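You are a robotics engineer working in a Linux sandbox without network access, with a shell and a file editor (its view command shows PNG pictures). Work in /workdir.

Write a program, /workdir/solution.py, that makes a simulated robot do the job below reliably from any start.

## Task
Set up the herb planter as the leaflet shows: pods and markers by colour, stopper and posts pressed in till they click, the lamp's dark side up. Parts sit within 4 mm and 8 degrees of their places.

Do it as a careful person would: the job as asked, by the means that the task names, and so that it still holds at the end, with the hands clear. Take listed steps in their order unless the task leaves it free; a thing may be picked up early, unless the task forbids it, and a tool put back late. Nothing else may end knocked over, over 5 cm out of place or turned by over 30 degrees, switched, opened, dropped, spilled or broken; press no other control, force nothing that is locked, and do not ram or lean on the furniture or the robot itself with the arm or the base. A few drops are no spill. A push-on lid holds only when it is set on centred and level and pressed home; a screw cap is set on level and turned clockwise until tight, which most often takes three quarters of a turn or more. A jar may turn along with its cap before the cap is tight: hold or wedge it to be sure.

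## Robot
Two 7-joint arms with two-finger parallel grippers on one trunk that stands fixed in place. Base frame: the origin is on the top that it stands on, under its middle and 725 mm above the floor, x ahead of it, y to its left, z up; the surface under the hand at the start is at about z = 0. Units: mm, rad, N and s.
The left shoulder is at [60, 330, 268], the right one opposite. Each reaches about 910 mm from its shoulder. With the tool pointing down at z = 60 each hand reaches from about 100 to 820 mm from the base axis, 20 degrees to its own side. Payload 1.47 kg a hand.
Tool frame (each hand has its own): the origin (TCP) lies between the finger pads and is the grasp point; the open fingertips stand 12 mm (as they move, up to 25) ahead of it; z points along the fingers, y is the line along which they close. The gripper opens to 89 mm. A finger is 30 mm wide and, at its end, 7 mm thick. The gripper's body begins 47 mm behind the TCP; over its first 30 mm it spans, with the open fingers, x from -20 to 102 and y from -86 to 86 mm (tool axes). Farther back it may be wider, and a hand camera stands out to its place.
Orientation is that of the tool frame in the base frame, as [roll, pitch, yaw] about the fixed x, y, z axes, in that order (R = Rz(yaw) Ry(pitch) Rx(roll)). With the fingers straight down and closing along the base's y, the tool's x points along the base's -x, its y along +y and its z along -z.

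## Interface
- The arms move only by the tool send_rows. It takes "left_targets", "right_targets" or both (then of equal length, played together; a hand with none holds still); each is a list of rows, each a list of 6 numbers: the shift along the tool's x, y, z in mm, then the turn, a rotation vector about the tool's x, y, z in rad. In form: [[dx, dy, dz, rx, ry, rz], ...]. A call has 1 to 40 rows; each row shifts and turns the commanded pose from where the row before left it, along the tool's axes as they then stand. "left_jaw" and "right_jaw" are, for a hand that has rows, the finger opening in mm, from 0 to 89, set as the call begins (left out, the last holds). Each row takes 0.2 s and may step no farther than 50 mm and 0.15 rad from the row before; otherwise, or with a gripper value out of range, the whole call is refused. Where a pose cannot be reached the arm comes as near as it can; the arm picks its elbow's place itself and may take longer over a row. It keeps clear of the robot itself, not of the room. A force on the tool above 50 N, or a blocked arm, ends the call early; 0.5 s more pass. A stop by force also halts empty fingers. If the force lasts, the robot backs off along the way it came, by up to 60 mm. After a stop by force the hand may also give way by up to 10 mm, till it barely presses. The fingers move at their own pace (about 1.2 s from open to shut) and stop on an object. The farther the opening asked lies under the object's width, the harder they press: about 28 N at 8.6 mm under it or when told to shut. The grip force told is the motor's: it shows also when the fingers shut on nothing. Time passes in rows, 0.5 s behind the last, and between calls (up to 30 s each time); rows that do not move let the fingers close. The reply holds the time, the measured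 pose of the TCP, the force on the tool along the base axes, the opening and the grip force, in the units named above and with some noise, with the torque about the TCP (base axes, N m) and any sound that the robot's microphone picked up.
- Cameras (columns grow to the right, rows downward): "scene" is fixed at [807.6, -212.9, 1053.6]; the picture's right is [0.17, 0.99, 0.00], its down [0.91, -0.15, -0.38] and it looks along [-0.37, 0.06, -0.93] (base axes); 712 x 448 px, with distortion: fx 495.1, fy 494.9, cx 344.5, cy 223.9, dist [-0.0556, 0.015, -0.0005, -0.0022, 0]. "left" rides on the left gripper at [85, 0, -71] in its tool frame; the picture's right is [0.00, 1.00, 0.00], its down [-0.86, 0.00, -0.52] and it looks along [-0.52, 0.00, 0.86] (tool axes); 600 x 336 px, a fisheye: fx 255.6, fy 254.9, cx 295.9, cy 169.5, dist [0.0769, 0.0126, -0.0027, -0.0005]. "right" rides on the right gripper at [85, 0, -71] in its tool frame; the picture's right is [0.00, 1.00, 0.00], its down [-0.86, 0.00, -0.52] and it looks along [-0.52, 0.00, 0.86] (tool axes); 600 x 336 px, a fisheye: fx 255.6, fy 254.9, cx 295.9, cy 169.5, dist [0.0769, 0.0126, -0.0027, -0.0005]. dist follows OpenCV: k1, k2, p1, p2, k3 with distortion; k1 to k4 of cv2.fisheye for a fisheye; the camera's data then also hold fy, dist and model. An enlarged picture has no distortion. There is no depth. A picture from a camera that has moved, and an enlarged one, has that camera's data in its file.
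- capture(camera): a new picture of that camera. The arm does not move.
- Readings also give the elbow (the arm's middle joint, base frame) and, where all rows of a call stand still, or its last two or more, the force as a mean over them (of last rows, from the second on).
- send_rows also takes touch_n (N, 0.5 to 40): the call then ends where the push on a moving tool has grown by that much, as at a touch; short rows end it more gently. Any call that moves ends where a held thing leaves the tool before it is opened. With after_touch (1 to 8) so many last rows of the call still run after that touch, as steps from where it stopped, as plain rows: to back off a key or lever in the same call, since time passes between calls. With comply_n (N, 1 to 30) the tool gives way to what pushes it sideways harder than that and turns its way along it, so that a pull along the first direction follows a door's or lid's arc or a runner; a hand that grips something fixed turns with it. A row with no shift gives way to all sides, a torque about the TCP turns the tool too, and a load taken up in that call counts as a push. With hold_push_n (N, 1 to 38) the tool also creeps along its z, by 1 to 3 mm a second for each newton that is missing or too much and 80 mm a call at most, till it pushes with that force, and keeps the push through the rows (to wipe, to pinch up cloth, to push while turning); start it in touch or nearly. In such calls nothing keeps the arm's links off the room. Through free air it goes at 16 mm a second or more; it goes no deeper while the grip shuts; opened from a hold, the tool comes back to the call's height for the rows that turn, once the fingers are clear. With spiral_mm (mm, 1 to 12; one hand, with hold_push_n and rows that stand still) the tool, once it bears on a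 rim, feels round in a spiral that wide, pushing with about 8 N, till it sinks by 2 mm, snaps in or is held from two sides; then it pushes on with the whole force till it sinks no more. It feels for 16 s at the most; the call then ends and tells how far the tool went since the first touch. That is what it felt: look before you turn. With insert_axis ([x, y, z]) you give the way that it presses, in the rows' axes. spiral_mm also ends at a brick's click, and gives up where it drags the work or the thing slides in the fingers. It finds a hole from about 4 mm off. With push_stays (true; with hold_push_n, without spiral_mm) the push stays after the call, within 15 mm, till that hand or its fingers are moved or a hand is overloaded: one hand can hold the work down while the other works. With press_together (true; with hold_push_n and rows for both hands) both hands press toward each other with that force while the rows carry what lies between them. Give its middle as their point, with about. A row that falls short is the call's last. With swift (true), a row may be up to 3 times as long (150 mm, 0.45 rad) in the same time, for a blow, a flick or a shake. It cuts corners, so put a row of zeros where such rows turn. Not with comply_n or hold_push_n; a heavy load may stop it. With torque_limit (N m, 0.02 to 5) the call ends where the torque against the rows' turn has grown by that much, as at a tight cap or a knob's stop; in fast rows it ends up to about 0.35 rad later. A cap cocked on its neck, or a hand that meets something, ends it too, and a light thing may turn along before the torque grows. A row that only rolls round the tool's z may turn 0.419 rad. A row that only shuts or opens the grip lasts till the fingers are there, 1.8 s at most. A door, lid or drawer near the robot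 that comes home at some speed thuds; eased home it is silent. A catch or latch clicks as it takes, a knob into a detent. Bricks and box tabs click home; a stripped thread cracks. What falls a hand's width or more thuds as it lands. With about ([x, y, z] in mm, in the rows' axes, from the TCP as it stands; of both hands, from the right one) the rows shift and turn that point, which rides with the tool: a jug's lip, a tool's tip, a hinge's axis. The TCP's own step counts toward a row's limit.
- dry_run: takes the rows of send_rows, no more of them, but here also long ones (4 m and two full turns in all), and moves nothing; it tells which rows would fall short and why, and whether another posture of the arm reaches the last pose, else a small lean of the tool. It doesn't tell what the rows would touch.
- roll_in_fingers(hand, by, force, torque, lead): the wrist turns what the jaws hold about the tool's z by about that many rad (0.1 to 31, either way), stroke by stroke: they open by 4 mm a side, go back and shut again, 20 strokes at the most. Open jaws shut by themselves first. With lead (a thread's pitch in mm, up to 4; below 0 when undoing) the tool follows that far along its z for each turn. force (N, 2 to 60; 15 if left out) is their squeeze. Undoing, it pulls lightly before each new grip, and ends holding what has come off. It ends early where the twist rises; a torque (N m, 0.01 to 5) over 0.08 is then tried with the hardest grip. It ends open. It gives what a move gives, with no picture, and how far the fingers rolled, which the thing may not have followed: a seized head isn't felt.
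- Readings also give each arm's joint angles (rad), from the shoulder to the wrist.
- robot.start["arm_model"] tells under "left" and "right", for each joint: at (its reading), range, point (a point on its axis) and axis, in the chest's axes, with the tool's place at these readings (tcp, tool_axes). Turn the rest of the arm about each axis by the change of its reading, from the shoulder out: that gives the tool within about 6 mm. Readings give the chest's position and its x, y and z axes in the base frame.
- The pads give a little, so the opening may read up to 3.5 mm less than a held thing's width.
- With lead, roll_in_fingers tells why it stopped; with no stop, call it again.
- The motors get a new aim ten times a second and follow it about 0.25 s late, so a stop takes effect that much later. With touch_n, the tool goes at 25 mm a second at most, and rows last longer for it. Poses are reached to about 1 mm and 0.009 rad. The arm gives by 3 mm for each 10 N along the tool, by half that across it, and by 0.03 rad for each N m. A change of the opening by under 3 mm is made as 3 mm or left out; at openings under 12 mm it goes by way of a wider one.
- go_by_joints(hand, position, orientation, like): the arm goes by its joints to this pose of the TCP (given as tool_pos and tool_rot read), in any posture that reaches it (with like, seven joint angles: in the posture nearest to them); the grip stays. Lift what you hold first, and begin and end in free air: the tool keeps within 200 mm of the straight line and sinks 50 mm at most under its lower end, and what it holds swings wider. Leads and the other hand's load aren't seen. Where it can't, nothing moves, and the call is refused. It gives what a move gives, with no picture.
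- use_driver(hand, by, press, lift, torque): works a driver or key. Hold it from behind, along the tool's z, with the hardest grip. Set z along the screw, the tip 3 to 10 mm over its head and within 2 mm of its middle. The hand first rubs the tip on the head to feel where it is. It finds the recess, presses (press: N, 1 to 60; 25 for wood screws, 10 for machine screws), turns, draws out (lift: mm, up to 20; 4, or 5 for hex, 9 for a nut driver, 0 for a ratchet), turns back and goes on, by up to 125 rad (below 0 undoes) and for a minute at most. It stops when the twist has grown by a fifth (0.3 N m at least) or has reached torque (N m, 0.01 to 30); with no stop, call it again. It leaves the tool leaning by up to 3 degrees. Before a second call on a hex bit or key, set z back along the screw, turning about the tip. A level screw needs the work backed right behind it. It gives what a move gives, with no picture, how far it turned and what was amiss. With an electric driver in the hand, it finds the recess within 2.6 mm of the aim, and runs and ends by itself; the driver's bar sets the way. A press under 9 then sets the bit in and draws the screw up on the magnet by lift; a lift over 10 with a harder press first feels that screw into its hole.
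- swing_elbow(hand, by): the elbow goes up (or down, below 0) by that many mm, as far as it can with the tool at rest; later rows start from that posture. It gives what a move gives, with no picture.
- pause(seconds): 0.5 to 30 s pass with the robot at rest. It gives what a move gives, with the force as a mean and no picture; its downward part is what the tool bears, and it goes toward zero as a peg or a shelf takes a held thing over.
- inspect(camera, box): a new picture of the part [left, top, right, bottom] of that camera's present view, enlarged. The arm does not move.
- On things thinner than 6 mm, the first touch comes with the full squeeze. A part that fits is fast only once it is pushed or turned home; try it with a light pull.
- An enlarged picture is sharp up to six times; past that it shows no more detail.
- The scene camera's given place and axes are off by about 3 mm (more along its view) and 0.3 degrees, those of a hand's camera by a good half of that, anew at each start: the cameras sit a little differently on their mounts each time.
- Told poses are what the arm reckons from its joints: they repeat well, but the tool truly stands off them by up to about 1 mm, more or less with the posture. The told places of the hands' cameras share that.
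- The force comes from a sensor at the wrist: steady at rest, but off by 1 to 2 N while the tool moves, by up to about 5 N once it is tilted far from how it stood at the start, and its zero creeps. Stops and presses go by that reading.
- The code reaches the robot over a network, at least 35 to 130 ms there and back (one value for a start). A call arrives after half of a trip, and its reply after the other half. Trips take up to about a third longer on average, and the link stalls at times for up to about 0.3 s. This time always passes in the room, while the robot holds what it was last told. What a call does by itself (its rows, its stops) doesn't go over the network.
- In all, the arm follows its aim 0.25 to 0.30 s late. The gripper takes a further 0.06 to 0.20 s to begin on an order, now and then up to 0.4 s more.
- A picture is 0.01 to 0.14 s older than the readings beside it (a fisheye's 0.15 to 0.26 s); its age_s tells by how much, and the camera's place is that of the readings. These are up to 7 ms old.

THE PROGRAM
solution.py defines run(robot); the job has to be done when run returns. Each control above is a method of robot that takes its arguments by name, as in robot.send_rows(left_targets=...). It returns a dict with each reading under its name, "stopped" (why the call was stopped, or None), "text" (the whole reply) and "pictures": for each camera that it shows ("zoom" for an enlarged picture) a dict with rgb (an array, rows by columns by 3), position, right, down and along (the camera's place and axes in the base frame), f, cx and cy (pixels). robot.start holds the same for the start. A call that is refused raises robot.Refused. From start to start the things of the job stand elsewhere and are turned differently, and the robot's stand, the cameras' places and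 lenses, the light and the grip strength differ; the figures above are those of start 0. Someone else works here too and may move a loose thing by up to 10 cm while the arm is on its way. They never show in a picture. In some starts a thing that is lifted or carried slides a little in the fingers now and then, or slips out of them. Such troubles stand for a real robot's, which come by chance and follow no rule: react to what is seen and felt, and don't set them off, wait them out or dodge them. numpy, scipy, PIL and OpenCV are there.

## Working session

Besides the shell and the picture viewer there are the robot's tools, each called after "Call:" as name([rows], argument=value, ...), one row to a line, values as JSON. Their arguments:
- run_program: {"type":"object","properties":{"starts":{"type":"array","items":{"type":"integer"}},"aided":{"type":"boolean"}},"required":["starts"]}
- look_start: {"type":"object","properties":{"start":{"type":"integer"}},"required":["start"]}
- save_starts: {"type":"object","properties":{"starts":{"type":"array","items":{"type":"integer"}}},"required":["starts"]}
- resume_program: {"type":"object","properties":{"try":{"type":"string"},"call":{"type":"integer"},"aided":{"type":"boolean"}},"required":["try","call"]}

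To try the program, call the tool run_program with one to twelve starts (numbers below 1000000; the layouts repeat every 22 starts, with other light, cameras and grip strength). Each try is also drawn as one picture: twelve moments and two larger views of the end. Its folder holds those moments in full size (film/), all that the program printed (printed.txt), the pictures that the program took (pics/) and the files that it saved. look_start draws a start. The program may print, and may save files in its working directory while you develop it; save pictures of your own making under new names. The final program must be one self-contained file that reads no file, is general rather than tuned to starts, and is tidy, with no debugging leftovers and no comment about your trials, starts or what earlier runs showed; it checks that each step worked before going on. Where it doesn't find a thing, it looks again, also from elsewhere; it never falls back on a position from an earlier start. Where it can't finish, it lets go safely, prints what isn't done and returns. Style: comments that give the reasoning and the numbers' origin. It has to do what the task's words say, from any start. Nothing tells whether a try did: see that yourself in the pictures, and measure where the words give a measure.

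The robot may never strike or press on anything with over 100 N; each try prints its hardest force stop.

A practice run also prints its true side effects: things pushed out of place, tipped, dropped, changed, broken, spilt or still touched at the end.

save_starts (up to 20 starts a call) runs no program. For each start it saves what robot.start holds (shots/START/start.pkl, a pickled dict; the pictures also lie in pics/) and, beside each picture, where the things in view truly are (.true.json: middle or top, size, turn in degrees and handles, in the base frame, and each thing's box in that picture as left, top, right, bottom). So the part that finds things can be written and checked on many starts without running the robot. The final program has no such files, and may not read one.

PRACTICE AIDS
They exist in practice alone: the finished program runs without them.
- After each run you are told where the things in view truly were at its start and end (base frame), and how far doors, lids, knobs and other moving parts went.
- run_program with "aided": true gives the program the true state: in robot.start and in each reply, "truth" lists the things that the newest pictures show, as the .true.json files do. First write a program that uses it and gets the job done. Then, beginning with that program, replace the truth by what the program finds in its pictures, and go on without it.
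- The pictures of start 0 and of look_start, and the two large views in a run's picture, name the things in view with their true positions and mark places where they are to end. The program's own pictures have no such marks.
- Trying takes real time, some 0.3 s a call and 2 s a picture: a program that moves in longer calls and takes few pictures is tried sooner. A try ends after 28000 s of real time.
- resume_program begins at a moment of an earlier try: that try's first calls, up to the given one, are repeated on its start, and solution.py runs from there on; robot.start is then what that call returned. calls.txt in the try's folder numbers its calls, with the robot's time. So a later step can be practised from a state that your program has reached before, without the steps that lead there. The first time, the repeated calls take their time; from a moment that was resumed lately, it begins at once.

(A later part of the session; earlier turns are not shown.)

Call:
run_program(starts=[16,4,2,9,13,20], aided=true)

```text
start 16: the program ran to its end; ended at 307 s after 242 calls; force stops 0; side effects: none; picture: runs/041_start16/film.png
truly, at the start (base frame, mm): herb planter middle [530.0, -50.0, 42.0], turned 90.0 degrees; seed basket middle [501.0, -425.0, 22.0], turned -159.0 degrees; green seed pod middle [460.0, -285.0, 36.0], turned 90.0 degrees; seedling dome middle [335.0, 244.0, 26.0], turned -146.0 degrees; green herb marker middle [396.0, 250.0, 52.0], turned 90.0 degrees; seed basket middle [425.0, -406.0, 28.0], turned -40.0 degrees; purple seed pod middle [497.0, 180.0, 36.0], turned 69.0 degrees; seedling dome middle [644.0, 222.0, 31.0], turned 155.0 degrees; purple herb marker middle [520.0, 250.0, 52.0], turned 90.0 degrees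; seed basket middle [373.0, -302.0, 34.0], turned 64.0 degrees; red seed pod middle [571.0, -318.0, 36.0], turned -41.0 degrees; seedling dome middle [626.0, -69.0, 31.0], turned -2.0 degrees; red herb marker middle [458.0, 250.0, 52.0], turned 90.0 degrees; grow lamp middle [410.0, -50.0, 59.0], turned 90.0 degrees; filler stopper middle [425.0, 200.0, 22.0], turned 90.0 degrees; lamp post middle [380.0, -230.0, 79.0], turned 90.0 degrees
truly, at the end (base frame, mm): herb planter middle [530.0, -50.0, 42.0], turned 90.0 degrees; seed basket middle [542.0, -119.0, 62.0], turned -120.0 degrees; green seed pod middle [460.0, -285.0, 36.0], turned 90.0 degrees; seedling dome middle [335.0, 244.0, 26.0], turned -146.0 degrees; green herb marker middle [396.0, 250.0, 52.0], turned 90.0 degrees; seed basket middle [425.0, -407.0, 28.0], turned -41.0 degrees; purple seed pod middle [497.0, 180.0, 36.0], turned 69.0 degrees; seedling dome middle [644.0, 222.0, 31.0], turned 155.0 degrees; purple herb marker middle [520.0, 250.0, 52.0], turned 90.0 degrees; seed basket middle [373.0, -302.0, 34.0], turned 64.0 degrees; red seed pod middle [571.0, -318.0, 36.0], turned -41.0 degrees; seedling dome middle [626.0, -69.0, 31.0], turned -2.0 degrees; red herb marker middle [458.0, 250.0, 52.0], turned 90.0 degrees; grow lamp middle [410.0, -50.0, 59.0], turned 90.0 degrees; filler stopper middle [552.0, -178.0, 74.0], turned 43.0 degrees; lamp post middle [508.0, -184.0, 107.0], turned 81.0 degrees
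Setback: the basket does not go in.
Setback: the stopper does not go in.
Setback: the post does not go in.

start 4: the program ran to its end; ended at 277 s after 221 calls; force stops 0; side effects: none; picture: runs/041_start4/film.png
truly, at the start (base frame, mm): herb planter middle [536.0, -43.0, 42.0], turned 89.0 degrees; seed basket middle [505.0, -429.0, 22.0], turned -135.0 degrees; green seed pod middle [463.0, -277.0, 36.0], turned 89.0 degrees; seedling dome middle [366.0, 9.0, 31.0], turned 62.0 degrees; green herb marker middle [407.0, 259.0, 52.0], turned 89.0 degrees; seed basket middle [427.0, -424.0, 22.0], turned -84.0 degrees; purple seed pod middle [469.0, 158.0, 36.0], turned 89.0 degrees; seedling dome middle [629.0, 31.0, 31.0], turned -27.0 degrees; purple herb marker middle [530.0, 257.0, 52.0], turned 89.0 degrees; seed basket middle [388.0, -276.0, 34.0], turned 89.0 degrees; red seed pod middle [517.0, -290.0, 36.0], turned 83.0 degrees; seedling dome middle [634.0, 193.0, 31.0], turned 160.0 degrees; red herb marker middle [469.0, 258.0, 52.0], turned 89.0 degrees; grow lamp middle [416.0, -41.0, 59.0], turned 89.0 degrees; filler stopper middle [435.0, 209.0, 22.0], turned 89.0 degrees; lamp post middle [384.0, -221.0, 79.0], turned 89.0 degrees
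truly, at the end (base frame, mm): herb planter middle [536.0, -43.0, 42.0], turned 89.0 degrees; seed basket middle [547.0, -113.0, 62.0], turned -102.0 degrees; green seed pod middle [463.0, -277.0, 36.0], turned 89.0 degrees; seedling dome middle [366.0, 9.0, 31.0], turned 62.0 degrees; green herb marker middle [407.0, 259.0, 52.0], turned 89.0 degrees; seed basket middle [427.0, -424.0, 22.0], turned -84.0 degrees; purple seed pod middle [469.0, 158.0, 36.0], turned 89.0 degrees; seedling dome middle [629.0, 31.0, 31.0], turned -27.0 degrees; purple herb marker middle [531.0, 257.0, 52.0], turned 89.0 degrees; seed basket middle [388.0, -276.0, 34.0], turned 89.0 degrees; red seed pod middle [517.0, -290.0, 36.0], turned 83.0 degrees; seedling dome middle [634.0, 193.0, 31.0], turned 160.0 degrees; red herb marker middle [469.0, 258.0, 52.0], turned 89.0 degrees; grow lamp middle [416.0, -41.0, 59.0], turned 89.0 degrees; filler stopper middle [557.0, -171.0, 74.0], turned -81.0 degrees; lamp post middle [512.0, -177.0, 107.0], turned 88.0 degrees
Setback: the stopper does not go in.

start 2: the program ran to its end; ended at 376 s after 294 calls; force stops 0; side effects: none; picture: runs/041_start2/film.png
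truly, at the start (base frame, mm): herb planter middle [540.0, -54.0, 42.0], turned 88.0 degrees; seed basket middle [548.0, -344.0, 34.0], turned -154.0 degrees; green seed pod middle [464.0, -287.0, 36.0], turned 88.0 degrees; seedling dome middle [600.0, 170.0, 31.0], turned -84.0 degrees; green herb marker middle [415.0, 250.0, 52.0], turned 88.0 degrees; seed basket middle [462.0, -442.0, 22.0], turned -8.0 degrees; purple seed pod middle [492.0, 135.0, 36.0], turned -16.0 degrees; seedling dome middle [625.0, 279.0, 31.0], turned -134.0 degrees; purple herb marker middle [538.0, 247.0, 52.0], turned 88.0 degrees; seed basket middle [306.0, -320.0, 21.0], turned -85.0 degrees; red seed pod middle [559.0, -240.0, 36.0], turned -114.0 degrees; seedling dome middle [631.0, -53.0, 31.0], turned -24.0 degrees; red herb marker middle [476.0, 248.0, 52.0], turned 88.0 degrees; grow lamp middle [420.0, -50.0, 59.0], turned 88.0 degrees; filler stopper middle [442.0, 199.0, 22.0], turned 88.0 degrees; lamp post middle [386.0, -229.0, 79.0], turned 88.0 degrees
truly, at the end (base frame, mm): herb planter middle [540.0, -54.0, 42.0], turned 88.0 degrees; seed basket middle [548.0, -344.0, 34.0], turned -154.0 degrees; green seed pod middle [464.0, -287.0, 36.0], turned 88.0 degrees; seedling dome middle [600.0, 170.0, 31.0], turned -84.0 degrees; green herb marker middle [415.0, 250.0, 52.0], turned 88.0 degrees; seed basket middle [551.0, -124.0, 62.0], turned 44.0 degrees; purple seed pod middle [492.0, 135.0, 36.0], turned -16.0 degrees; seedling dome middle [625.0, 279.0, 31.0], turned -134.0 degrees; purple herb marker middle [538.0, 247.0, 52.0], turned 88.0 degrees; seed basket middle [306.0, -320.0, 21.0], turned -85.0 degrees; red seed pod middle [559.0, -240.0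, 36.0], turned -114.0 degrees; seedling dome middle [631.0, -53.0, 31.0], turned -24.0 degrees; red herb marker middle [476.0, 248.0, 52.0], turned 88.0 degrees; grow lamp middle [420.0, -50.0, 59.0], turned 88.0 degrees; filler stopper middle [559.0, -182.0, 74.0], turned 71.0 degrees; lamp post middle [515.0, -187.0, 107.0], turned 96.0 degrees
Setback: the stopper does not go in.
Setback: the stopper does not go in.

start 9: the program ran to its end; ended at 359 s after 283 calls; force stops 0; side effects: none; picture: runs/041_start9/film.png
truly, at the start (base frame, mm): herb planter middle [552.0, -156.0, 42.0], turned 135.0 degrees; seed basket middle [676.0, -563.0, 22.0], turned 147.0 degrees; green seed pod middle [668.0, -371.0, 36.0], turned 135.0 degrees; seedling dome middle [589.0, -8.0, 27.0], turned -147.0 degrees; green herb marker middle [245.0, -38.0, 52.0], turned 135.0 degrees; seed basket middle [768.0, -366.0, 34.0], turned -158.0 degrees; purple seed pod middle [361.0, -64.0, 36.0], turned 135.0 degrees; seedling dome middle [649.0, -65.0, 27.0], turned -57.0 degrees; purple herb marker middle [332.0, 49.0, 52.0], turned 135.0 degrees; seed basket middle [377.0, -301.0, 22.0], turned 135.0 degrees; red seed pod middle [704.0, -332.0, 36.0], turned 121.0 degrees; seedling dome middle [409.0, 100.0, 31.0], turned 174.0 degrees; red herb marker middle [288.0, 6.0, 52.0], turned 135.0 degrees; grow lamp middle [467.0, -240.0, 59.0], turned 135.0 degrees; filler stopper middle [301.0, -53.0, 22.0], turned 135.0 degrees; lamp post middle [573.0, -389.0, 79.0], turned 135.0 degrees
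truly, at the end (base frame, mm): herb planter middle [551.0, -157.0, 42.0], turned 136.0 degrees; seed basket middle [610.0, -196.0, 62.0], turned -180.0 degrees; green seed pod middle [668.0, -371.0, 36.0], turned 135.0 degrees; seedling dome middle [589.0, -7.0, 27.0], turned -148.0 degrees; green herb marker middle [245.0, -38.0, 52.0], turned 135.0 degrees; seed basket middle [768.0, -366.0, 34.0], turned -158.0 degrees; purple seed pod middle [361.0, -64.0, 36.0], turned 135.0 degrees; seedling dome middle [649.0, -64.0, 27.0], turned -57.0 degrees; purple herb marker middle [332.0, 50.0, 52.0], turned 135.0 degrees; seed basket middle [377.0, -301.0, 22.0], turned 135.0 degrees; red seed pod middle [704.0, -332.0, 36.0], turned 121.0 degrees; seedling dome middle [409.0, 100.0, 31.0], turned 174.0 degrees; red herb marker middle [289.0, 6.0, 52.0], turned 135.0 degrees; grow lamp middle [467.0, -240.0, 59.0], turned 135.0 degrees; filler stopper middle [658.0, -231.0, 74.0], turned 83.0 degrees; lamp post middle [573.0, -389.0, 79.0], turned 135.0 degrees
Setback: the post does not go in.

start 13: the program ran to its end; ended at 671 s after 483 calls; force stops 0; side effects: none; picture: runs/041_start13/film.png
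truly, at the start (base frame, mm): herb planter middle [538.0, 225.0, 42.0], turned 178.0 degrees; seed basket middle [850.0, 175.0, 34.0], turned 67.0 degrees; green seed pod middle [752.0, 170.0, 36.0], turned 175.0 degrees; seedling dome middle [583.0, 326.0, 31.0], turned -160.0 degrees; green herb marker middle [235.0, 99.0, 52.0], turned 178.0 degrees; seed basket middle [869.0, 82.0, 34.0], turned -74.0 degrees; purple seed pod middle [336.0, 161.0, 36.0], turned 178.0 degrees; seedling dome middle [444.0, 365.0, 26.0], turned 178.0 degrees; purple herb marker middle [238.0, 223.0, 52.0], turned 178.0 degrees; seed basket middle [803.0, 81.0, 34.0], turned -82.0 degrees; red seed pod middle [728.0, 272.0, 36.0], turned 22.0 degrees; seedling dome middle [369.0, 339.0, 31.0], turned -125.0 degrees; red herb marker middle [236.0, 161.0, 52.0], turned 178.0 degrees; grow lamp middle [535.0, 105.0, 59.0], turned 178.0 degrees; filler stopper middle [285.0, 127.0, 22.0], turned 178.0 degrees; lamp post middle [714.0, 71.0, 79.0], turned 178.0 degrees
truly, at the end (base frame, mm): herb planter middle [559.0, 230.0, 42.0], turned 179.0 degrees; seed basket middle [627.0, 242.0, 62.0], turned 76.0 degrees; green seed pod middle [773.0, 177.0, 36.0], turned 176.0 degrees; seedling dome middle [602.0, 331.0, 31.0], turned -159.0 degrees; green herb marker middle [258.0, 99.0, 52.0], turned 179.0 degrees; seed basket middle [892.0, 92.0, 34.0], turned -73.0 degrees; purple seed pod middle [358.0, 162.0, 36.0], turned 179.0 degrees; seedling dome middle [457.0, 369.0, 26.0], turned -171.0 degrees; purple herb marker middle [259.0, 223.0, 52.0], turned 179.0 degrees; seed basket middle [826.0, 90.0, 34.0], turned -81.0 degrees; red seed pod middle [748.0, 280.0, 36.0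], turned 23.0 degrees; seedling dome middle [388.0, 341.0, 31.0], turned -124.0 degrees; red herb marker middle [258.0, 161.0, 52.0], turned 179.0 degrees; grow lamp middle [557.0, 110.0, 59.0], turned 179.0 degrees; filler stopper middle [687.0, 250.0, 74.0], turned -82.0 degrees; lamp post middle [692.0, 206.0, 107.0], turned -177.0 degrees
Setback: the post does not go in.
Setback: the post does not go in.
Setback: the planter is no longer where it was.
Setback: the post does not go in.
Setback: the post does not go in.
Setback: the post is no longer where it was.
Setback: no free path for the right hand.

start 20: the program ran to its end; ended at 955 s after 726 calls; force stops 0; side effects: herb dome2 on the floor; picture: runs/041_start20/film.png
truly, at the start (base frame, mm): herb planter middle [529.0, -52.0, 42.0], turned -85.0 degrees; seed basket middle [397.0, -448.0, 22.0], turned 49.0 degrees; green seed pod middle [462.0, -278.0, 36.0], turned 89.0 degrees; seedling dome middle [608.0, 162.0, 31.0], turned -17.0 degrees; green herb marker middle [409.0, 258.0, 52.0], turned 89.0 degrees; seed basket middle [386.0, -346.0, 34.0], turned 89.0 degrees; purple seed pod middle [490.0, 171.0, 36.0], turned 22.0 degrees; seedling dome middle [661.0, 309.0, 25.0], turned -51.0 degrees; purple herb marker middle [533.0, 256.0, 52.0], turned 89.0 degrees; seed basket middle [597.0, -313.0, 34.0], turned 14.0 degrees; red seed pod middle [516.0, -270.0, 36.0], turned -173.0 degrees; seedling dome middle [656.0, -46.0, 31.0], turned -161.0 degrees; red herb marker middle [471.0, 257.0, 52.0], turned 89.0 degrees; grow lamp middle [417.0, -42.0, 59.0], turned 89.0 degrees; filler stopper middle [437.0, 208.0, 22.0], turned 89.0 degrees; lamp post middle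 [383.0, -221.0, 79.0], turned 89.0 degrees
truly, at the end (base frame, mm): herb planter middle [543.0, -54.0, 42.0], turned -83.0 degrees; seed basket middle [397.0, -448.0, 22.0], turned 49.0 degrees; green seed pod middle [485.0, -282.0, 36.0], turned 91.0 degrees; seedling dome middle [614.0, 163.0, 31.0], turned -14.0 degrees; green herb marker middle [412.0, 250.0, 52.0], turned 91.0 degrees; seed basket middle [411.0, -354.0, 34.0], turned 91.0 degrees; purple seed pod middle [548.0, 141.0, 36.0], turned 19.0 degrees; seedling dome middle [662.0, 311.0, 25.0], turned -50.0 degrees; purple herb marker middle [536.0, 253.0, 52.0], turned 91.0 degrees; seed basket middle [521.0, 13.0, 62.0], turned 49.0 degrees; red seed pod middle [539.0, -272.0, 36.0], turned -171.0 degrees; seedling dome middle [2487.0, -1852.0, -700.0], turned -25.0 degrees; red herb marker middle [474.0, 251.0, 52.0], turned 91.0 degrees; grow lamp middle [432.0, -48.0, 59.0], turned 91.0 degrees; filler stopper middle [506.0, 70.0, 74.0], turned 155.0 degrees; lamp post middle [537.0, 60.0, 80.0], turned -152.0 degrees
Setback: the stopper does not go in.
Setback: the post does not go in.
Setback: the post does not go in.
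Setback: the planter is no longer where it was.
Setback: the post does not go in.
Setback: the post does not sit right.
Setback: the post does not go in.
Setback: the post does not sit right.
Setback: the post cannot be taken from where it was found.
Setback: the post is no longer where it was.
GAVE UP post
```

```bash
cd /workdir && ls && ls runs | tail -12 && wc -l src/*.py && cat dev/stop.py
```

```text
__pycache__
build.sh
dev
final_v1.py
final_v2.py
final_v3.py
pics
runs
shots
solution.py
src
start0
tmp
040_start259
040_start260
040_start261
040_start262
040_start263
040_start264
041_start13
041_start16
041_start2
041_start20
041_start4
041_start9
    18 src/a_head.py
   170 src/b_geometry.py
   199 src/c_models.py
   466 src/d_vision.py
   301 src/e_arm.py
   365 src/f_planner.py
   545 src/g_job.py
  2064 total
# practice only: tumbles the stopper, and spoils first insertions
def _run(robot):
    job = Job(robot); job.insist(job.survey); W, P = job.world, job.planner
    job.steps = [job.steps[i] for i in (0, 12, 13)]
    rng = np.random.default_rng(int(np.sum(robot.start['pictures']['scene']['rgb'], dtype=np.int64)))
    ins, spoil = job.insert, [0]
    def insert(arm, seat, end):
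        if spoil[0] and seat.on is W.planter:
            spoil[0] -= 1; end = shifted(end, (8 if seat.kind is not POST else -8) * Y); log('SPOIL')
        ins(arm, seat, end)
    job.insert = insert
    for s in job.steps:
        if s.kind is STOPPER:
            try:
                arm, _ = job.fetch(s); part = arm.load; spot = P.free_spots(part)[0]
                for _ in range(60):
                    T = pose(spot + rng.uniform(70, 100) * Z, turn(rng.uniform(0, 6.3) * Z) @ DOWN @ turn(rng.uniform(.6, 1.0) * Y))
                    if P.choice(arm, T).cost + P.strain(arm, [T], 40, P.obstacles(arm)) < 3: break
                job.go(arm, T); arm.set_fingers(50); robot.pause(seconds=2); log('DROP', spot); job.look_again()
            except Trouble as t: log('TROUBLE in set-up', t); job.look_again()
        spoil[0] = rng.integers(0, 3) if s.kind is not BASKET else rng.integers(0, 2)
        if not job.insist(job.fill, s): log('GAVE UP', s.kind.name); print('GAVE UP', s.kind.name); break
    job.insist(job.withdraw)
```

```bash
cd /workdir && cat src/g_job.py
```

```text
# ---------------------------------------------------------------------------------------- the job

ATTEMPTS = 9  # at each step


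class Job:
    def __init__(self, robot):
        self.robot = robot
        self.arms = [Arm(robot, side) for side in ("left", "right")]
        self.scene_error = np.eye(4)
        self.world = self.planner = None
        self.steps = []
        self.origin = None  # the seat from which the part in the hand was taken
        self.misses = []  # for each time that part has not gone in, the thing whose hole it missed

    # ---- pictures

    def scene_view(self, frame):
        picture = self.robot.inspect(camera="scene", box=[int(v) for v in frame])["pictures"]["zoom"]
        return View(picture, self.scene_error, sum((arm.solids(arm.joints, arm.tool) for arm in self.arms), Solids()))

    def whole_scene(self):
        height, width = np.shape(self.robot.start["pictures"]["scene"]["rgb"])[:2]
        return self.scene_view([0, 0, width - 1, height - 1])

    def scene_tiles(self):
        """Overlapping views, each about 600 mm wide, of the table within the arms' reach."""
        plain = View(self.robot.start["pictures"]["scene"], np.eye(4), Solids())
        places = self.world.work_area()
        pixels = plain.pixels(places[plain.border(places) > 0])
        whole = np.array(plain.image.shape[1::-1]) - 1
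        size = whole * min(1.0, 600 / plain.pixel_size(self.world.planter.middle) / whole[0])
        overlap = 0.17 * size[0]
        last = np.clip(pixels.max(0) - size, 0, whole - size)
        first = np.minimum(pixels.min(0), last)
        counts = np.ceil((last - first) / (size - overlap)).astype(int) + 1
        corners = np.array(list(itertools.product(*map(np.linspace, first, last, counts))))
        return [self.scene_view([*corner, *(corner + size)]) for corner in corners
                if (np.abs(pixels - corner - size / 2) < (size - overlap) / 2).all(1).any()]

    def hand_view(self, arm, points, settled=False):
        """An enlarged picture of the points from the arm's camera."""
        if not settled:  # the picture is up to 0.26 s older than the pose told with it
            arm.read(self.robot.pause(seconds=0.6))
        lens = self.robot.start["pictures"][arm.side]
        local = apply(inverse(arm.tool @ arm.camera), points)
        off_axis = np.arctan2(norm(local[:, :2], axis=1), local[:, 2])[:, None]
        pixels = lens["f"] * off_axis * (1 + lens["dist"][0] * off_axis ** 2) * unit(local[:, :2])
        # Beyond 200 pixels from the middle the fisheye's picture is stretched too much when it is flattened.
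        pixels = np.clip(pixels, -200, 200) + [lens["cx"], lens["cy"]]
        pixels = np.clip(pixels, 12, np.array(np.shape(lens["rgb"])[1::-1]) - 13)
        frame = [int(v) for v in (*(pixels.min(0) - 12), *(pixels.max(0) + 12))]
        picture = self.robot.inspect(camera=arm.side, box=frame)["pictures"]["zoom"]
        return View(picture, arm.mount_error, gripper(round(arm.opening))[0].moved(arm.tool))

    def close_up(self, arm, thing, margin, settled=False):
        points = apply(thing.pose, thing.shape.points[::5])
        return self.hand_view(arm, np.vstack([points + shift for shift in radial(around(6), margin)]), settled)

    # ---- moving about

    def go(self, arm, goal, opening=None):
        """Takes the hand to `goal` on a free path, after the other arm has gone to its rest."""
        for other in self.arms:
            if other is not arm and goal is not arm.rest:
                self.park(other)
        route = self.planner.route(arm, goal, opening or 0)
        if route is None and goal is not arm.rest:  # there may be no room here for the hand to turn
            self.park(arm)
            route = self.planner.route(arm, goal, opening or 0)
        if route is None:
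            log('noroute', arm.side, arm.joints, arm.aim[:3, 3], goal[:3, 3], goal[:3, 2], arm.posture(goal)); pickle.dump((arm.side, arm.aim, goal, opening), open(f'noroute{SPY.n}.pkl', 'wb')); log('nr', views=[self.whole_scene()])  #DEV
            raise Trouble(f"no free path for the {arm.side} hand")
        arm.travel(*route, opening)

    def park(self, arm):
        if arm.aim is not arm.rest:
            self.go(arm, arm.rest)

    def view_from_near(self, thing, margin, preference=lambda sight: 0.0):
        """Takes a free hand to where it sees the thing well, and returns its view; None if there is no such place."""
        choice = self.planner.viewpoint([arm for arm in self.arms if not arm.load], thing, preference)
        if not choice.arm:
            return None
        with self.planner.trying(choice):
            self.go(choice.arm, choice.tool, WIDE)
        return self.close_up(choice.arm, thing, margin)

    def views_from_two_sides(self, part):
        """One picture cannot tell a part's height; two can, if they are taken some 45 degrees apart.

        Each of them should also show an end of a round part, or the face of a marker.
        """
        views, axis = [], part.pose[:3, 2 if part.kind.is_round else 1]

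        def preference(sight):
            alike = sum(max(0.0, 0.8 - angle(sight, view.eye - part.middle)) for view in views)
            return 3 * alike + 3 * max(0.0, 0.45 - abs(sight @ axis))

        for _ in range(2):
            views += filter(None, [self.view_from_near(part, 25, preference)])
        return views

    def slanting_views(self, part):
        """Two views of a part on the planter, at right angles to each other: any lean shows in one of them."""
        views = []

        def preference(sight):
            alike = sum(abs(np.cos(heading(sight) - heading(view.eye - part.middle))) for view in views)
            return 3 * max(0.0, 0.75 - angle(sight, Z)) + 1.5 * alike ** 2

        for _ in range(2):
            view = self.view_from_near(part, 25, preference)
            if view is None:
                raise Trouble(f"no view of the {part.kind.name}")
            views.append(view)
        arm = next(arm for arm in self.arms if arm.aim is not arm.rest)
        self.measure_planter(arm)
        return views

    # ---- finding things

    def survey(self):
        """Finds everything, reads the leaflet, and learns how the cameras truly sit."""
        for arm in self.arms:  # nothing is known yet, so the hands first rise above whatever may stand there
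            arm.move(shifted(arm.aim, max(0.0, arm.rest[2, 3] - arm.aim[2, 3]) * Z), step=48)
            here, rest = Step(arm.aim, arm.joints), Step(arm.rest, arm.posture(arm.rest))
            arm.travel([here], arm.across(here, rest), [rest])
        world = find_world(self.whole_scene())
        if world is None:
            raise Trouble("the planter is not to be seen")
        self.world, self.planner = world, Planner(world, self.arms)
        for arm in self.arms:
            arm.keep_shoulder_off(world.leaflet)
            self.calibrate_hand(arm)
            self.park(arm)
        whole, *tiles = scene = [self.whole_scene(), *self.scene_tiles()]
        self.scene_error, _ = calibrate(scene, world.planter.pose, Solids(), [3, 3, 5] + [0.005] * 3,
                                        [0.3] * 3 + [0.001] * 3)
        for thing in (world.board, world.leaflet):
            thing.pose = Fit(thing.shape, thing.pose, scene, world.planter.solids, STANDING, reach=14).pose
        world.search(tiles)
        log('survey', report(self), self.scene_error[:3, 3], views=scene)  #DEV
        self.sweep(whole.eye)
        herbs = read_leaflet(world.leaflet, whole)
        if herbs is None:
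            panel = Thing(PATCH, world.leaflet.pose @ pose([105, 48, 0]))
            herbs = read_leaflet(world.leaflet, self.view_from_near(panel, 0) or whole)
        log('leaflet', herbs)  #DEV
        if herbs is None:
            raise Trouble("the leaflet cannot be read")
        self.planner.unseen = Solids()
        self.steps = leaflet_steps(world.planter, herbs)

    def calibrate_hand(self, arm):
        """Seen with the wrist at three rolls, the planter stays in one place only if the camera's place is right."""
        world, rolls, views = self.world, (-1.4, 0.0, 1.4), []
        choice = self.planner.viewpoint([arm], world.planter, rolls=rolls)
        if choice.arm:
            for roll in rolls:
                self.go(arm, choice.tool @ spin(roll), WIDE)
                views.append(self.close_up(arm, world.planter, 10))
            rough = Fit(PLANTER, world.planter.pose, views, Solids(), STANDING, reach=14).pose
            mount_error, T = calibrate(views, rough, world.solids(world.planter), [1.7] * 3 + [0.003] * 3, STANDING)
            shares = [Fit(PLANTER, T, [view], Solids(), UNMOVED).share for view in views]
            log('calib', arm.side, mount_error[:3, 3], np.array(shares), vs_truth(Thing(PLANTER, T)))  #DEV
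            if min(shares) < 0.35:
                raise Trouble("the planter is not where it was seen")
            arm.mount_error, world.planter.pose = mount_error, T

    def look_again(self):
        """After trouble: finds out what the hands still hold and where everything is now."""
        for arm in self.arms:
            if arm.load and not self.still_holds(arm):
                self.note_loss(arm)
        for arm in self.arms:
            self.park(arm)
        whole, tiles = self.whole_scene(), self.scene_tiles()
        self.world.update(whole, tiles, [arm.load for arm in self.arms])
        log('again', report(self), views=[whole, *tiles])  #DEV
        self.sweep(whole.eye)

    def note_loss(self, arm):
        """A part that has left the fingers may be anywhere; if it was over its seat, it may well have fallen in."""
        world, part, arm.load = self.world, arm.load, None
        world.dropped.add(part.kind)
        world.forget(part)
        arm.move(backed(arm.aim, 30), GRIPS[part.kind][0] + WIDER_TO_RELEASE)
        seat = next(seat for seat in self.steps if not seat.part)
        if norm((part.middle - seat.pose[:3, 3])[:2]) > 25:
            return
        fallen = Thing(part.kind, seat.pose)
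        world.parts.append(fallen)
        views = self.slanting_views(fallen)
        found = self.find_in(seat, fallen, views)
        log('fallen', found, vs_truth(found), views=views)  #DEV
        if found.share > 0.66:  # the edges round an empty seat can account for half of a part's
            fallen.seat, seat.part = seat, fallen
            return
        world.parts.remove(fallen)
        if part.kind.is_squat:
            found = find_perched(part.kind, fallen.middle + 25 * Z, views, world.solids())
            log('perched', found, vs_truth(found), views=views)  #DEV
            world.parts += [found] * (found.share > LIKELY and world.plausible(found))

    def sweep(self, scene_eye):
        """Seeks missing parts with the hand cameras: first where they were last and where the scene camera is blind."""
        world = self.world
        places = world.work_area()
        places = places[world.solids().distances(places).min(0) > 5]
        urge = np.exp(np.minimum(world.board.margin(places), 0) / 100)  # how likely a part is to be at each place
        urge *= 1 + 10 * world.solids().hide(places, scene_eye)
        for part in world.vanished[-1:]:
            urge += 30 * np.exp(-norm((places - part.middle)[:, :2], axis=1) / 80)
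        neighbours = norm(places[:, None] - places, axis=2) < 80
        for _ in range(14):
            if not any(map(world.missing, KIT)):
                break
            best = np.argmax(neighbours @ urge)
            urge[neighbours[best]] *= 0.3
            view = self.view_from_near(Thing(PATCH, pose(places[best] * [1, 1, 0])), 40)
            if view:
                world.search([view])
                log('sweep', places[best], report(self), views=[view])  #DEV
                urge[(view.border(places) > 40) & ~(world.solids() + view.robot_solids).hide(places, view.eye)] *= 0.2

    def measure(self, part, views):
        """Updates a loose part's pose from hand views of where it was last seen."""
        world, kind, others = self.world, part.kind, self.world.solids(part)
        steps = np.arange(-30, 31, kind.grain)
        pixels = views[0].pixels(apply(part.pose, kind.spot) + np.array(list(itertools.product(steps, steps, [0]))))
        found = world.anyhow(kind, views, pixels, others)
        if len(views) > 1 and kind in world.dropped:  # it may have come to rest on anything
            anywhere = best_fit(kind, [(0, part.pose), (0, found.pose)], views, others, FREE)
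            found = anywhere if anywhere.merit > found.merit + 0.1 * found.samples else found
        log('measure', kind.name, found, 'moved', found.middle - part.middle, vs_truth(found), views=views)  #DEV
        if found.share < DOUBTFUL:
            world.forget(part)
            raise Trouble(f"the {kind.name} is no longer where it was")
        turned = found.pose[:3, 0] @ part.pose[:3, 0] < 0  # its outline is the same from both sides
        part.shape, part.pose = found.shape, found.pose @ spin(turned * np.pi)

    def measure_planter(self, arm):
        """The planter is light, and each part that goes in may shift it a little."""
        planter = self.world.planter
        views = [self.close_up(arm, planter, 5, settled=True)]
        found = Fit(PLANTER, planter.pose, views, self.world.solids(planter), UNMOVED)
        log('planter', found, found.middle - planter.middle, vs_truth(found), views=views)  #DEV
        if found.samples >= 20:
            if found.share < LIKELY:
                raise Trouble("the planter is no longer where it was")
            self.world.move_planter(found.pose)

    # ---- taking a part

    def fetch(self, seat):
        """Picks up a part for the seat. Returns the arm that has it and the seat to take it to."""
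        world, studied = self.world, {}
        parts = [part for part in world.parts if part.kind is seat.kind and not part.seat]
        parts = [part for part in parts if norm((part.middle - seat.pose[:3, 3])[:2]) < 45] or parts  # in the way
        if not parts:
            raise Trouble(f"no {seat.kind.name} is to be found")

        def needs_study(part):
            return part not in studied and (part.tilt > 0.02 or part.kind in world.dropped)

        part = min(parts, key=lambda part: part.tilt)
        for _ in range(7):
            if needs_study(part):
                studied[part] = self.views_from_two_sides(part)
                if studied[part]:
                    self.measure(part, studied[part])
            choice = self.planner.next_move(parts, seat)
            if not choice.arm:
                if part.shape is part.kind:
                    self.shove(part)
                raise Trouble(f"the {seat.kind.name} cannot be taken from where it was found")
            arm, (part, target, grip, opening) = choice.arm, choice.detail
            log('plan', arm.side, choice.cost, choice.tool[:3, 3], choice.tool[:3, 2], opening, 'direct' if target is seat else 'STAGE')  #DEV
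            if needs_study(part):
                continue
            with self.planner.trying(choice):
                self.go(arm, backed(choice.tool, STAND_OFF), opening)
                planned = Thing(part.shape, part.pose)
                self.measure(part, [self.close_up(arm, part, 25), *studied.get(part, [])])
                change = rotvec(part.pose[:3, :3] @ planned.pose[:3, :3].T)
                if part.kind.is_round:
                    change = swing(planned.pose[:3, 2], part.pose[:3, 2])
                if norm(part.middle - planned.middle) < 5 and norm(change) < 0.12:  # else the grasp is planned anew
                    self.grasp(arm, part, grip, pose(part.middle, turn(change)) @ shifted(choice.tool, -planned.middle))
                    return arm, target
        raise Trouble(f"the {seat.kind.name} does not stay in its place")

    def shove(self, part):
        """Pushes a part out of a gap with the shut fingers. It may turn or roll, so it has to be sought anew."""
        choice = self.planner.shove(part)
        log('shove', choice.cost, choice.detail)  #DEV
        if choice.arm:
            arm = choice.arm
            self.planner.failed.append(choice)  # should it be needed again, it has not worked
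            self.go(arm, shifted(choice.tool, STAND_OFF * Z), 0)
            arm.set_fingers(0)
            if not arm.move(choice.tool, touch_n=5)["stopped"]:
                arm.move(shifted(choice.tool, choice.detail), touch_n=5)
                part.pose = shifted(part.pose, arm.tool[:3, 3] - choice.tool[:3, 3])
                self.world.forget(part)
                arm.move(shifted(arm.aim, -6 * unit(choice.detail)))
            arm.move(shifted(arm.aim, STAND_OFF * Z), step=20)

    def grasp(self, arm, part, grip, tool):
        world, kind, width = self.world, part.kind, grip.width

        def give_up(reason):
            arm.move(backed(tool, STAND_OFF), step=20)
            raise Trouble(reason)

        arm.move(backed(tool, 45))
        if arm.move(tool, touch_n=7)["stopped"]:
            give_up(f"the fingers met something beside the {kind.name}")
        arm.settle(tool, [10 * Z])
        view = self.close_up(arm, part, 10)
        last_look = Fit(part.shape, part.pose, [view], world.solids(part), UNMOVED)
        log('last', last_look, last_look.middle - part.middle, views=[view])  #DEV
        if last_look.share < 0.25 and last_look.samples >= 24:
            give_up(f"the {kind.name} is not between the fingers")
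        arm.set_fingers(max(0, width - 12))  # 8.6 mm under its width give the full squeeze
        log('grip', arm.opening, arm.squeeze, arm.force)  #DEV
        if not -4.5 < arm.opening - width < 2:
            arm.set_fingers(width + WIDER_TO_RELEASE)
            give_up(f"the fingers did not close on the {kind.name}")
        shift = self.planner.way_out(part)
        in_holder = part.shape is not kind
        depth = RING_TOP if in_holder and kind is not LAMP else 0.0
        self.origin = Seat(kind, world.board, inverse(world.board.pose) @ part.pose, depth)
        if in_holder:
            world.empty_holders.append(self.origin)
        # The pads centre the part and turn it square to themselves, which undoes some of the hand's error.
        error = inverse(arm.tool) @ tool
        error = pose(error[:3, 3] * [1, 0, 1], turn(rotvec(error[:3, :3]) * Y))
        arm.load, arm.load_pose, part.shape, self.misses = part, error @ inverse(grip.tool), kind, []
        if shift.any():
            arm.move(shifted(tool, shift + 0.7 * Z), step=6)
        if arm.move(shifted(tool, shift + 35 * Z), step=12)["stopped"]:
            raise Trouble(f"the {kind.name} did not come up")

    def still_holds(self, arm):
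        arm.read(self.robot.pause(seconds=0.6))
        return arm.squeeze > 8 and arm.opening > 1.5

    def measure_load(self, arm):
        """Updates the pose of the part in the fingers, and tells whether it has slid."""
        part, kind = arm.load, arm.load.kind
        if not self.still_holds(arm):
            raise Trouble(f"the {kind.name} has slipped out")
        view = self.close_up(arm, part, 20, settled=True)
        found = find_in_fingers(kind, part.pose, backed(arm.tool, -12), view, was_pushed=bool(self.misses))
        change = norm(apply(found.pose, kind.points) - apply(part.pose, kind.points), axis=1).max()
        log('load', found, 'change', change, 'was', vs_truth(part), 'now', vs_truth(found), views=[view])  #DEV
        part.pose, arm.load_pose = found.pose, inverse(arm.tool) @ found.pose
        return change > 4

    # ---- putting it in

    def carry(self, arm, wanted):
        """Brings the part over the wanted seat or, if it does not go in as it is held, over a free spot.

        Returns that seat and the part's pose in it at which to let go.
        """
        part, planner = arm.load, self.planner
        for _ in range(3):
            grip = Grip(inverse(arm.load_pose), round(arm.opening))
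            seats = [wanted, *planner.stands(part), self.origin, *planner.rests(part, self.origin.pose[:3, :3])]
            for seat in (seat for seat in seats if not seat.depth or self.misses.count(seat.on) < 2):
                choice = planner.place(arm, grip, seat, planner.obstacles(arm))
                if choice.arm:
                    break
            else:
                raise Trouble(f"no way to put the {part.kind.name} down")
            with planner.trying(choice):
                self.go(arm, shifted(choice.tool, (seat.depth + OVER_SEAT - choice.detail[2, 3]) * Z))
            if not self.measure_load(arm):
                break
        return seat, choice.detail

    def insert(self, arm, seat, end):
        """Lowers the part into the seat by feel, till it has the pose `end` there, and lets go."""
        part, clicks, width = arm.load, arm.clicks, round(arm.opening)

        def tool_at(height):
            return shifted(seat.pose @ end @ inverse(arm.load_pose), (height - end[2, 3]) * Z)

        def height():
            return part.pose[2, 3] - seat.pose[2, 3]

        def line_up(height):
            arm.move(tool_at(height), step=10)
            arm.settle(tool_at(height), apply(arm.load_pose, np.outer([-0.45, 0.45], part.kind.size * X)))

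        def lower():
            """Down to where a sliding part is let go, else till it bears, even if it has risen in the fingers."""
            way = (end[2, 3] or -18) - height()
            return arm.move(shifted(arm.aim, way * Z), step=3, touch_n=7 if seat.depth else 3)["stopped"]

        def caught():
            """A part that bears when it is over half way in is home, and has only slid in the fingers."""
            share = 0.3 if part.kind is DOME else 0.45  # but half way down, a dome meets the basket's rim
            return height() > max(share * seat.depth or 8, end[2, 3] + 2.5)

        on_planter = seat.on is self.world.planter
        if on_planter:
            self.measure_planter(arm)
        line_up(seat.depth + 5)
        bears = lower()
        log('down', end[2, 3], height(), bears is not None, arm.force, vs_truth(part))  #DEV
        if caught():  # it may only have grazed a rim
            bears = lower()
            log('again down', height(), bears is not None, arm.force)  #DEV
        for _ in range(1 + (part.kind is DOME)):  # a dome can catch twice, on the pod and on the basket
            if seat.depth and caught() and self.still_holds(arm):
                arm.feel_for_hole()
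                log('spiral', height(), arm.force, (inverse(seat.pose) @ part.pose)[:3, 3])  #DEV
                if part.kind is DOME and not caught():  # let go off centre, it tips into the well
                    line_up(4)
                bears = lower()
        missed = not (bears or end[2, 3]) or caught() and height() > seat.depth - 11  # from 11 mm on, the hole holds it
        try:
            if self.still_holds(arm):
                if on_planter:
                    self.measure_planter(arm)
                if missed:
                    raise Miss(f"the {part.kind.name} does not go in")
                if seat.clicks and arm.clicks == clicks:
                    arm.press_till_click()
                    log('press', height(), arm.force, vs_truth(part))  #DEV
        except Trouble:
            self.misses.append(seat.on)
            arm.move(tool_at(seat.depth + OVER_SEAT), step=10)
            raise
        seat.awaits_click = seat.clicks and arm.clicks == clicks
        arm.load, part.pose = None, seat.pose
        if on_planter:
            part.seat, seat.part = seat, part
        else:
            self.planner.used_rests.append(seat.pose)
            if not (seat.depth or part.kind.is_squat):  # without a holder it may fall over
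                self.world.dropped.add(part.kind)
        arm.set_fingers(width + WIDER_TO_RELEASE)
        arm.move(backed(arm.aim, STAND_OFF), step=20)

    def press(self, seat):
        """Presses on the part in the seat with shut fingers: till it clicks, or just lightly to free a jam.

        Tells whether its top was found as low as it should be.
        """
        choice = self.planner.press(seat)
        if not choice.arm:
            raise Trouble(f"no way to press the {seat.kind.name}")
        arm, clicks = choice.arm, choice.arm.clicks
        with self.planner.trying(choice):
            self.go(arm, shifted(choice.tool, (seat.depth + 10) * Z), 0)
            arm.set_fingers(0)
            arm.move(shifted(choice.tool, -3 * Z), step=3, touch_n=6)
            low_enough = apart(arm.tool, choice.tool) < 4
            if seat.awaits_click and low_enough and arm.clicks == clicks:
                arm.press_till_click()
            log('fingerpress', arm.tool[2, 3] - choice.tool[2, 3], arm.force)  #DEV
            arm.move(shifted(choice.tool, STAND_OFF * Z), step=20)
        seat.awaits_click &= arm.clicks == clicks
        return low_enough

    def find_in(self, seat, part, views):
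        under = [other for other in self.world.parts if part.kind is DOME and norm(other.middle - part.middle) < 35]
        return find_in_seat(part.kind, seat.pose, views, self.world.solids(part, *under))

    def sits_right(self, seat, views):
        """Whether the views show the part home, with a margin to the 4 mm and 8 degrees that are allowed."""
        part = seat.part
        found = self.find_in(seat, part, views)
        off = inverse(seat.pose) @ found.pose
        turned = angle(off[:3, 2], Z) if part.kind.is_round else norm(rotvec(off[:3, :3]))
        log('check', found, off[:3, 3], turned, vs_truth(Thing(part.kind, seat.pose)), views=views)  #DEV
        enough = DOUBTFUL if len(views) > 1 else 0.65  # from one side, a wrong pose can account for half of the edges
        right = found.share > enough and norm(off[:3, 3]) < 3.2 and turned < 0.1
        part.pose = seat.pose if right else found.pose
        return right

    def fill(self, seat):
        """Does one step of the leaflet, and checks it."""
        log('=====', seat.kind.name)  #DEV
        for _ in range(4):  # the part may have to be put down and taken anew on the way
            if not seat.part:
                holding = [(arm, seat) for arm in self.arms if arm.load]
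                arm, target = holding[0] if holding else self.fetch(seat)
                self.insert(arm, *self.carry(arm, target))
                one_look_tells = seat.part and not seat.awaits_click and seat.kind is not DOME  # a dome is too faint
                if one_look_tells and self.sits_right(seat, [self.close_up(arm, seat.part, 15)]):
                    return
        part = seat.part
        if not part:
            raise Trouble(f"the {seat.kind.name} cannot be held so that it goes in")
        right = self.sits_right(seat, self.slanting_views(part))
        if seat.awaits_click or part.pose[2, 3] > seat.pose[2, 3] + 2:
            low_enough = self.press(seat)
            right = self.sits_right(seat, self.slanting_views(part)) and low_enough
        if seat.clicks and not seat.awaits_click:  # what has clicked is home, and a pull would lift the planter
            part.pose = seat.pose
        elif not right:  # it is taken up again like any loose part
            part.seat = seat.part = None
            self.world.dropped.add(part.kind)
            raise Trouble(f"the {part.kind.name} does not sit right")
        elif seat.awaits_click:
            raise Trouble(f"the {part.kind.name} has not clicked")

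    def withdraw(self):
        """Puts back what a hand still holds, and takes the hands away."""
        for arm in self.arms:
            if arm.load and self.still_holds(arm):
                self.insert(arm, *self.carry(arm, self.origin))
            self.park(arm)

    def insist(self, step, *arguments):
        """Runs a step, after trouble again with a new look round; tells whether it came to its end."""
        unsure = False
        for _ in range(ATTEMPTS):
            try:
                if unsure and self.steps:
                    self.look_again()
                step(*arguments)
                return True
            except (Trouble, self.robot.Refused, ValueError) as trouble:  # the last: a view with nothing to fit
                print(f"Setback: {trouble}.")
                unsure = not isinstance(trouble, Miss)
                if isinstance(trouble, ValueError): import traceback; log('CRASH', traceback.format_exc())  #DEV
                log('TROUBLE', trouble)  #DEV
        return False


def run(robot):
    job = Job(robot)
    if not job.insist(job.survey):
        print("Not done: all steps, as the things could not be made out.")
        return
    left = list(itertools.dropwhile(lambda seat: job.insist(job.fill, seat), job.steps))
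    job.insist(job.withdraw)
    print(f"Not done: {', '.join(seat.kind.name for seat in left)}." if left else "The planter is set up.")
```

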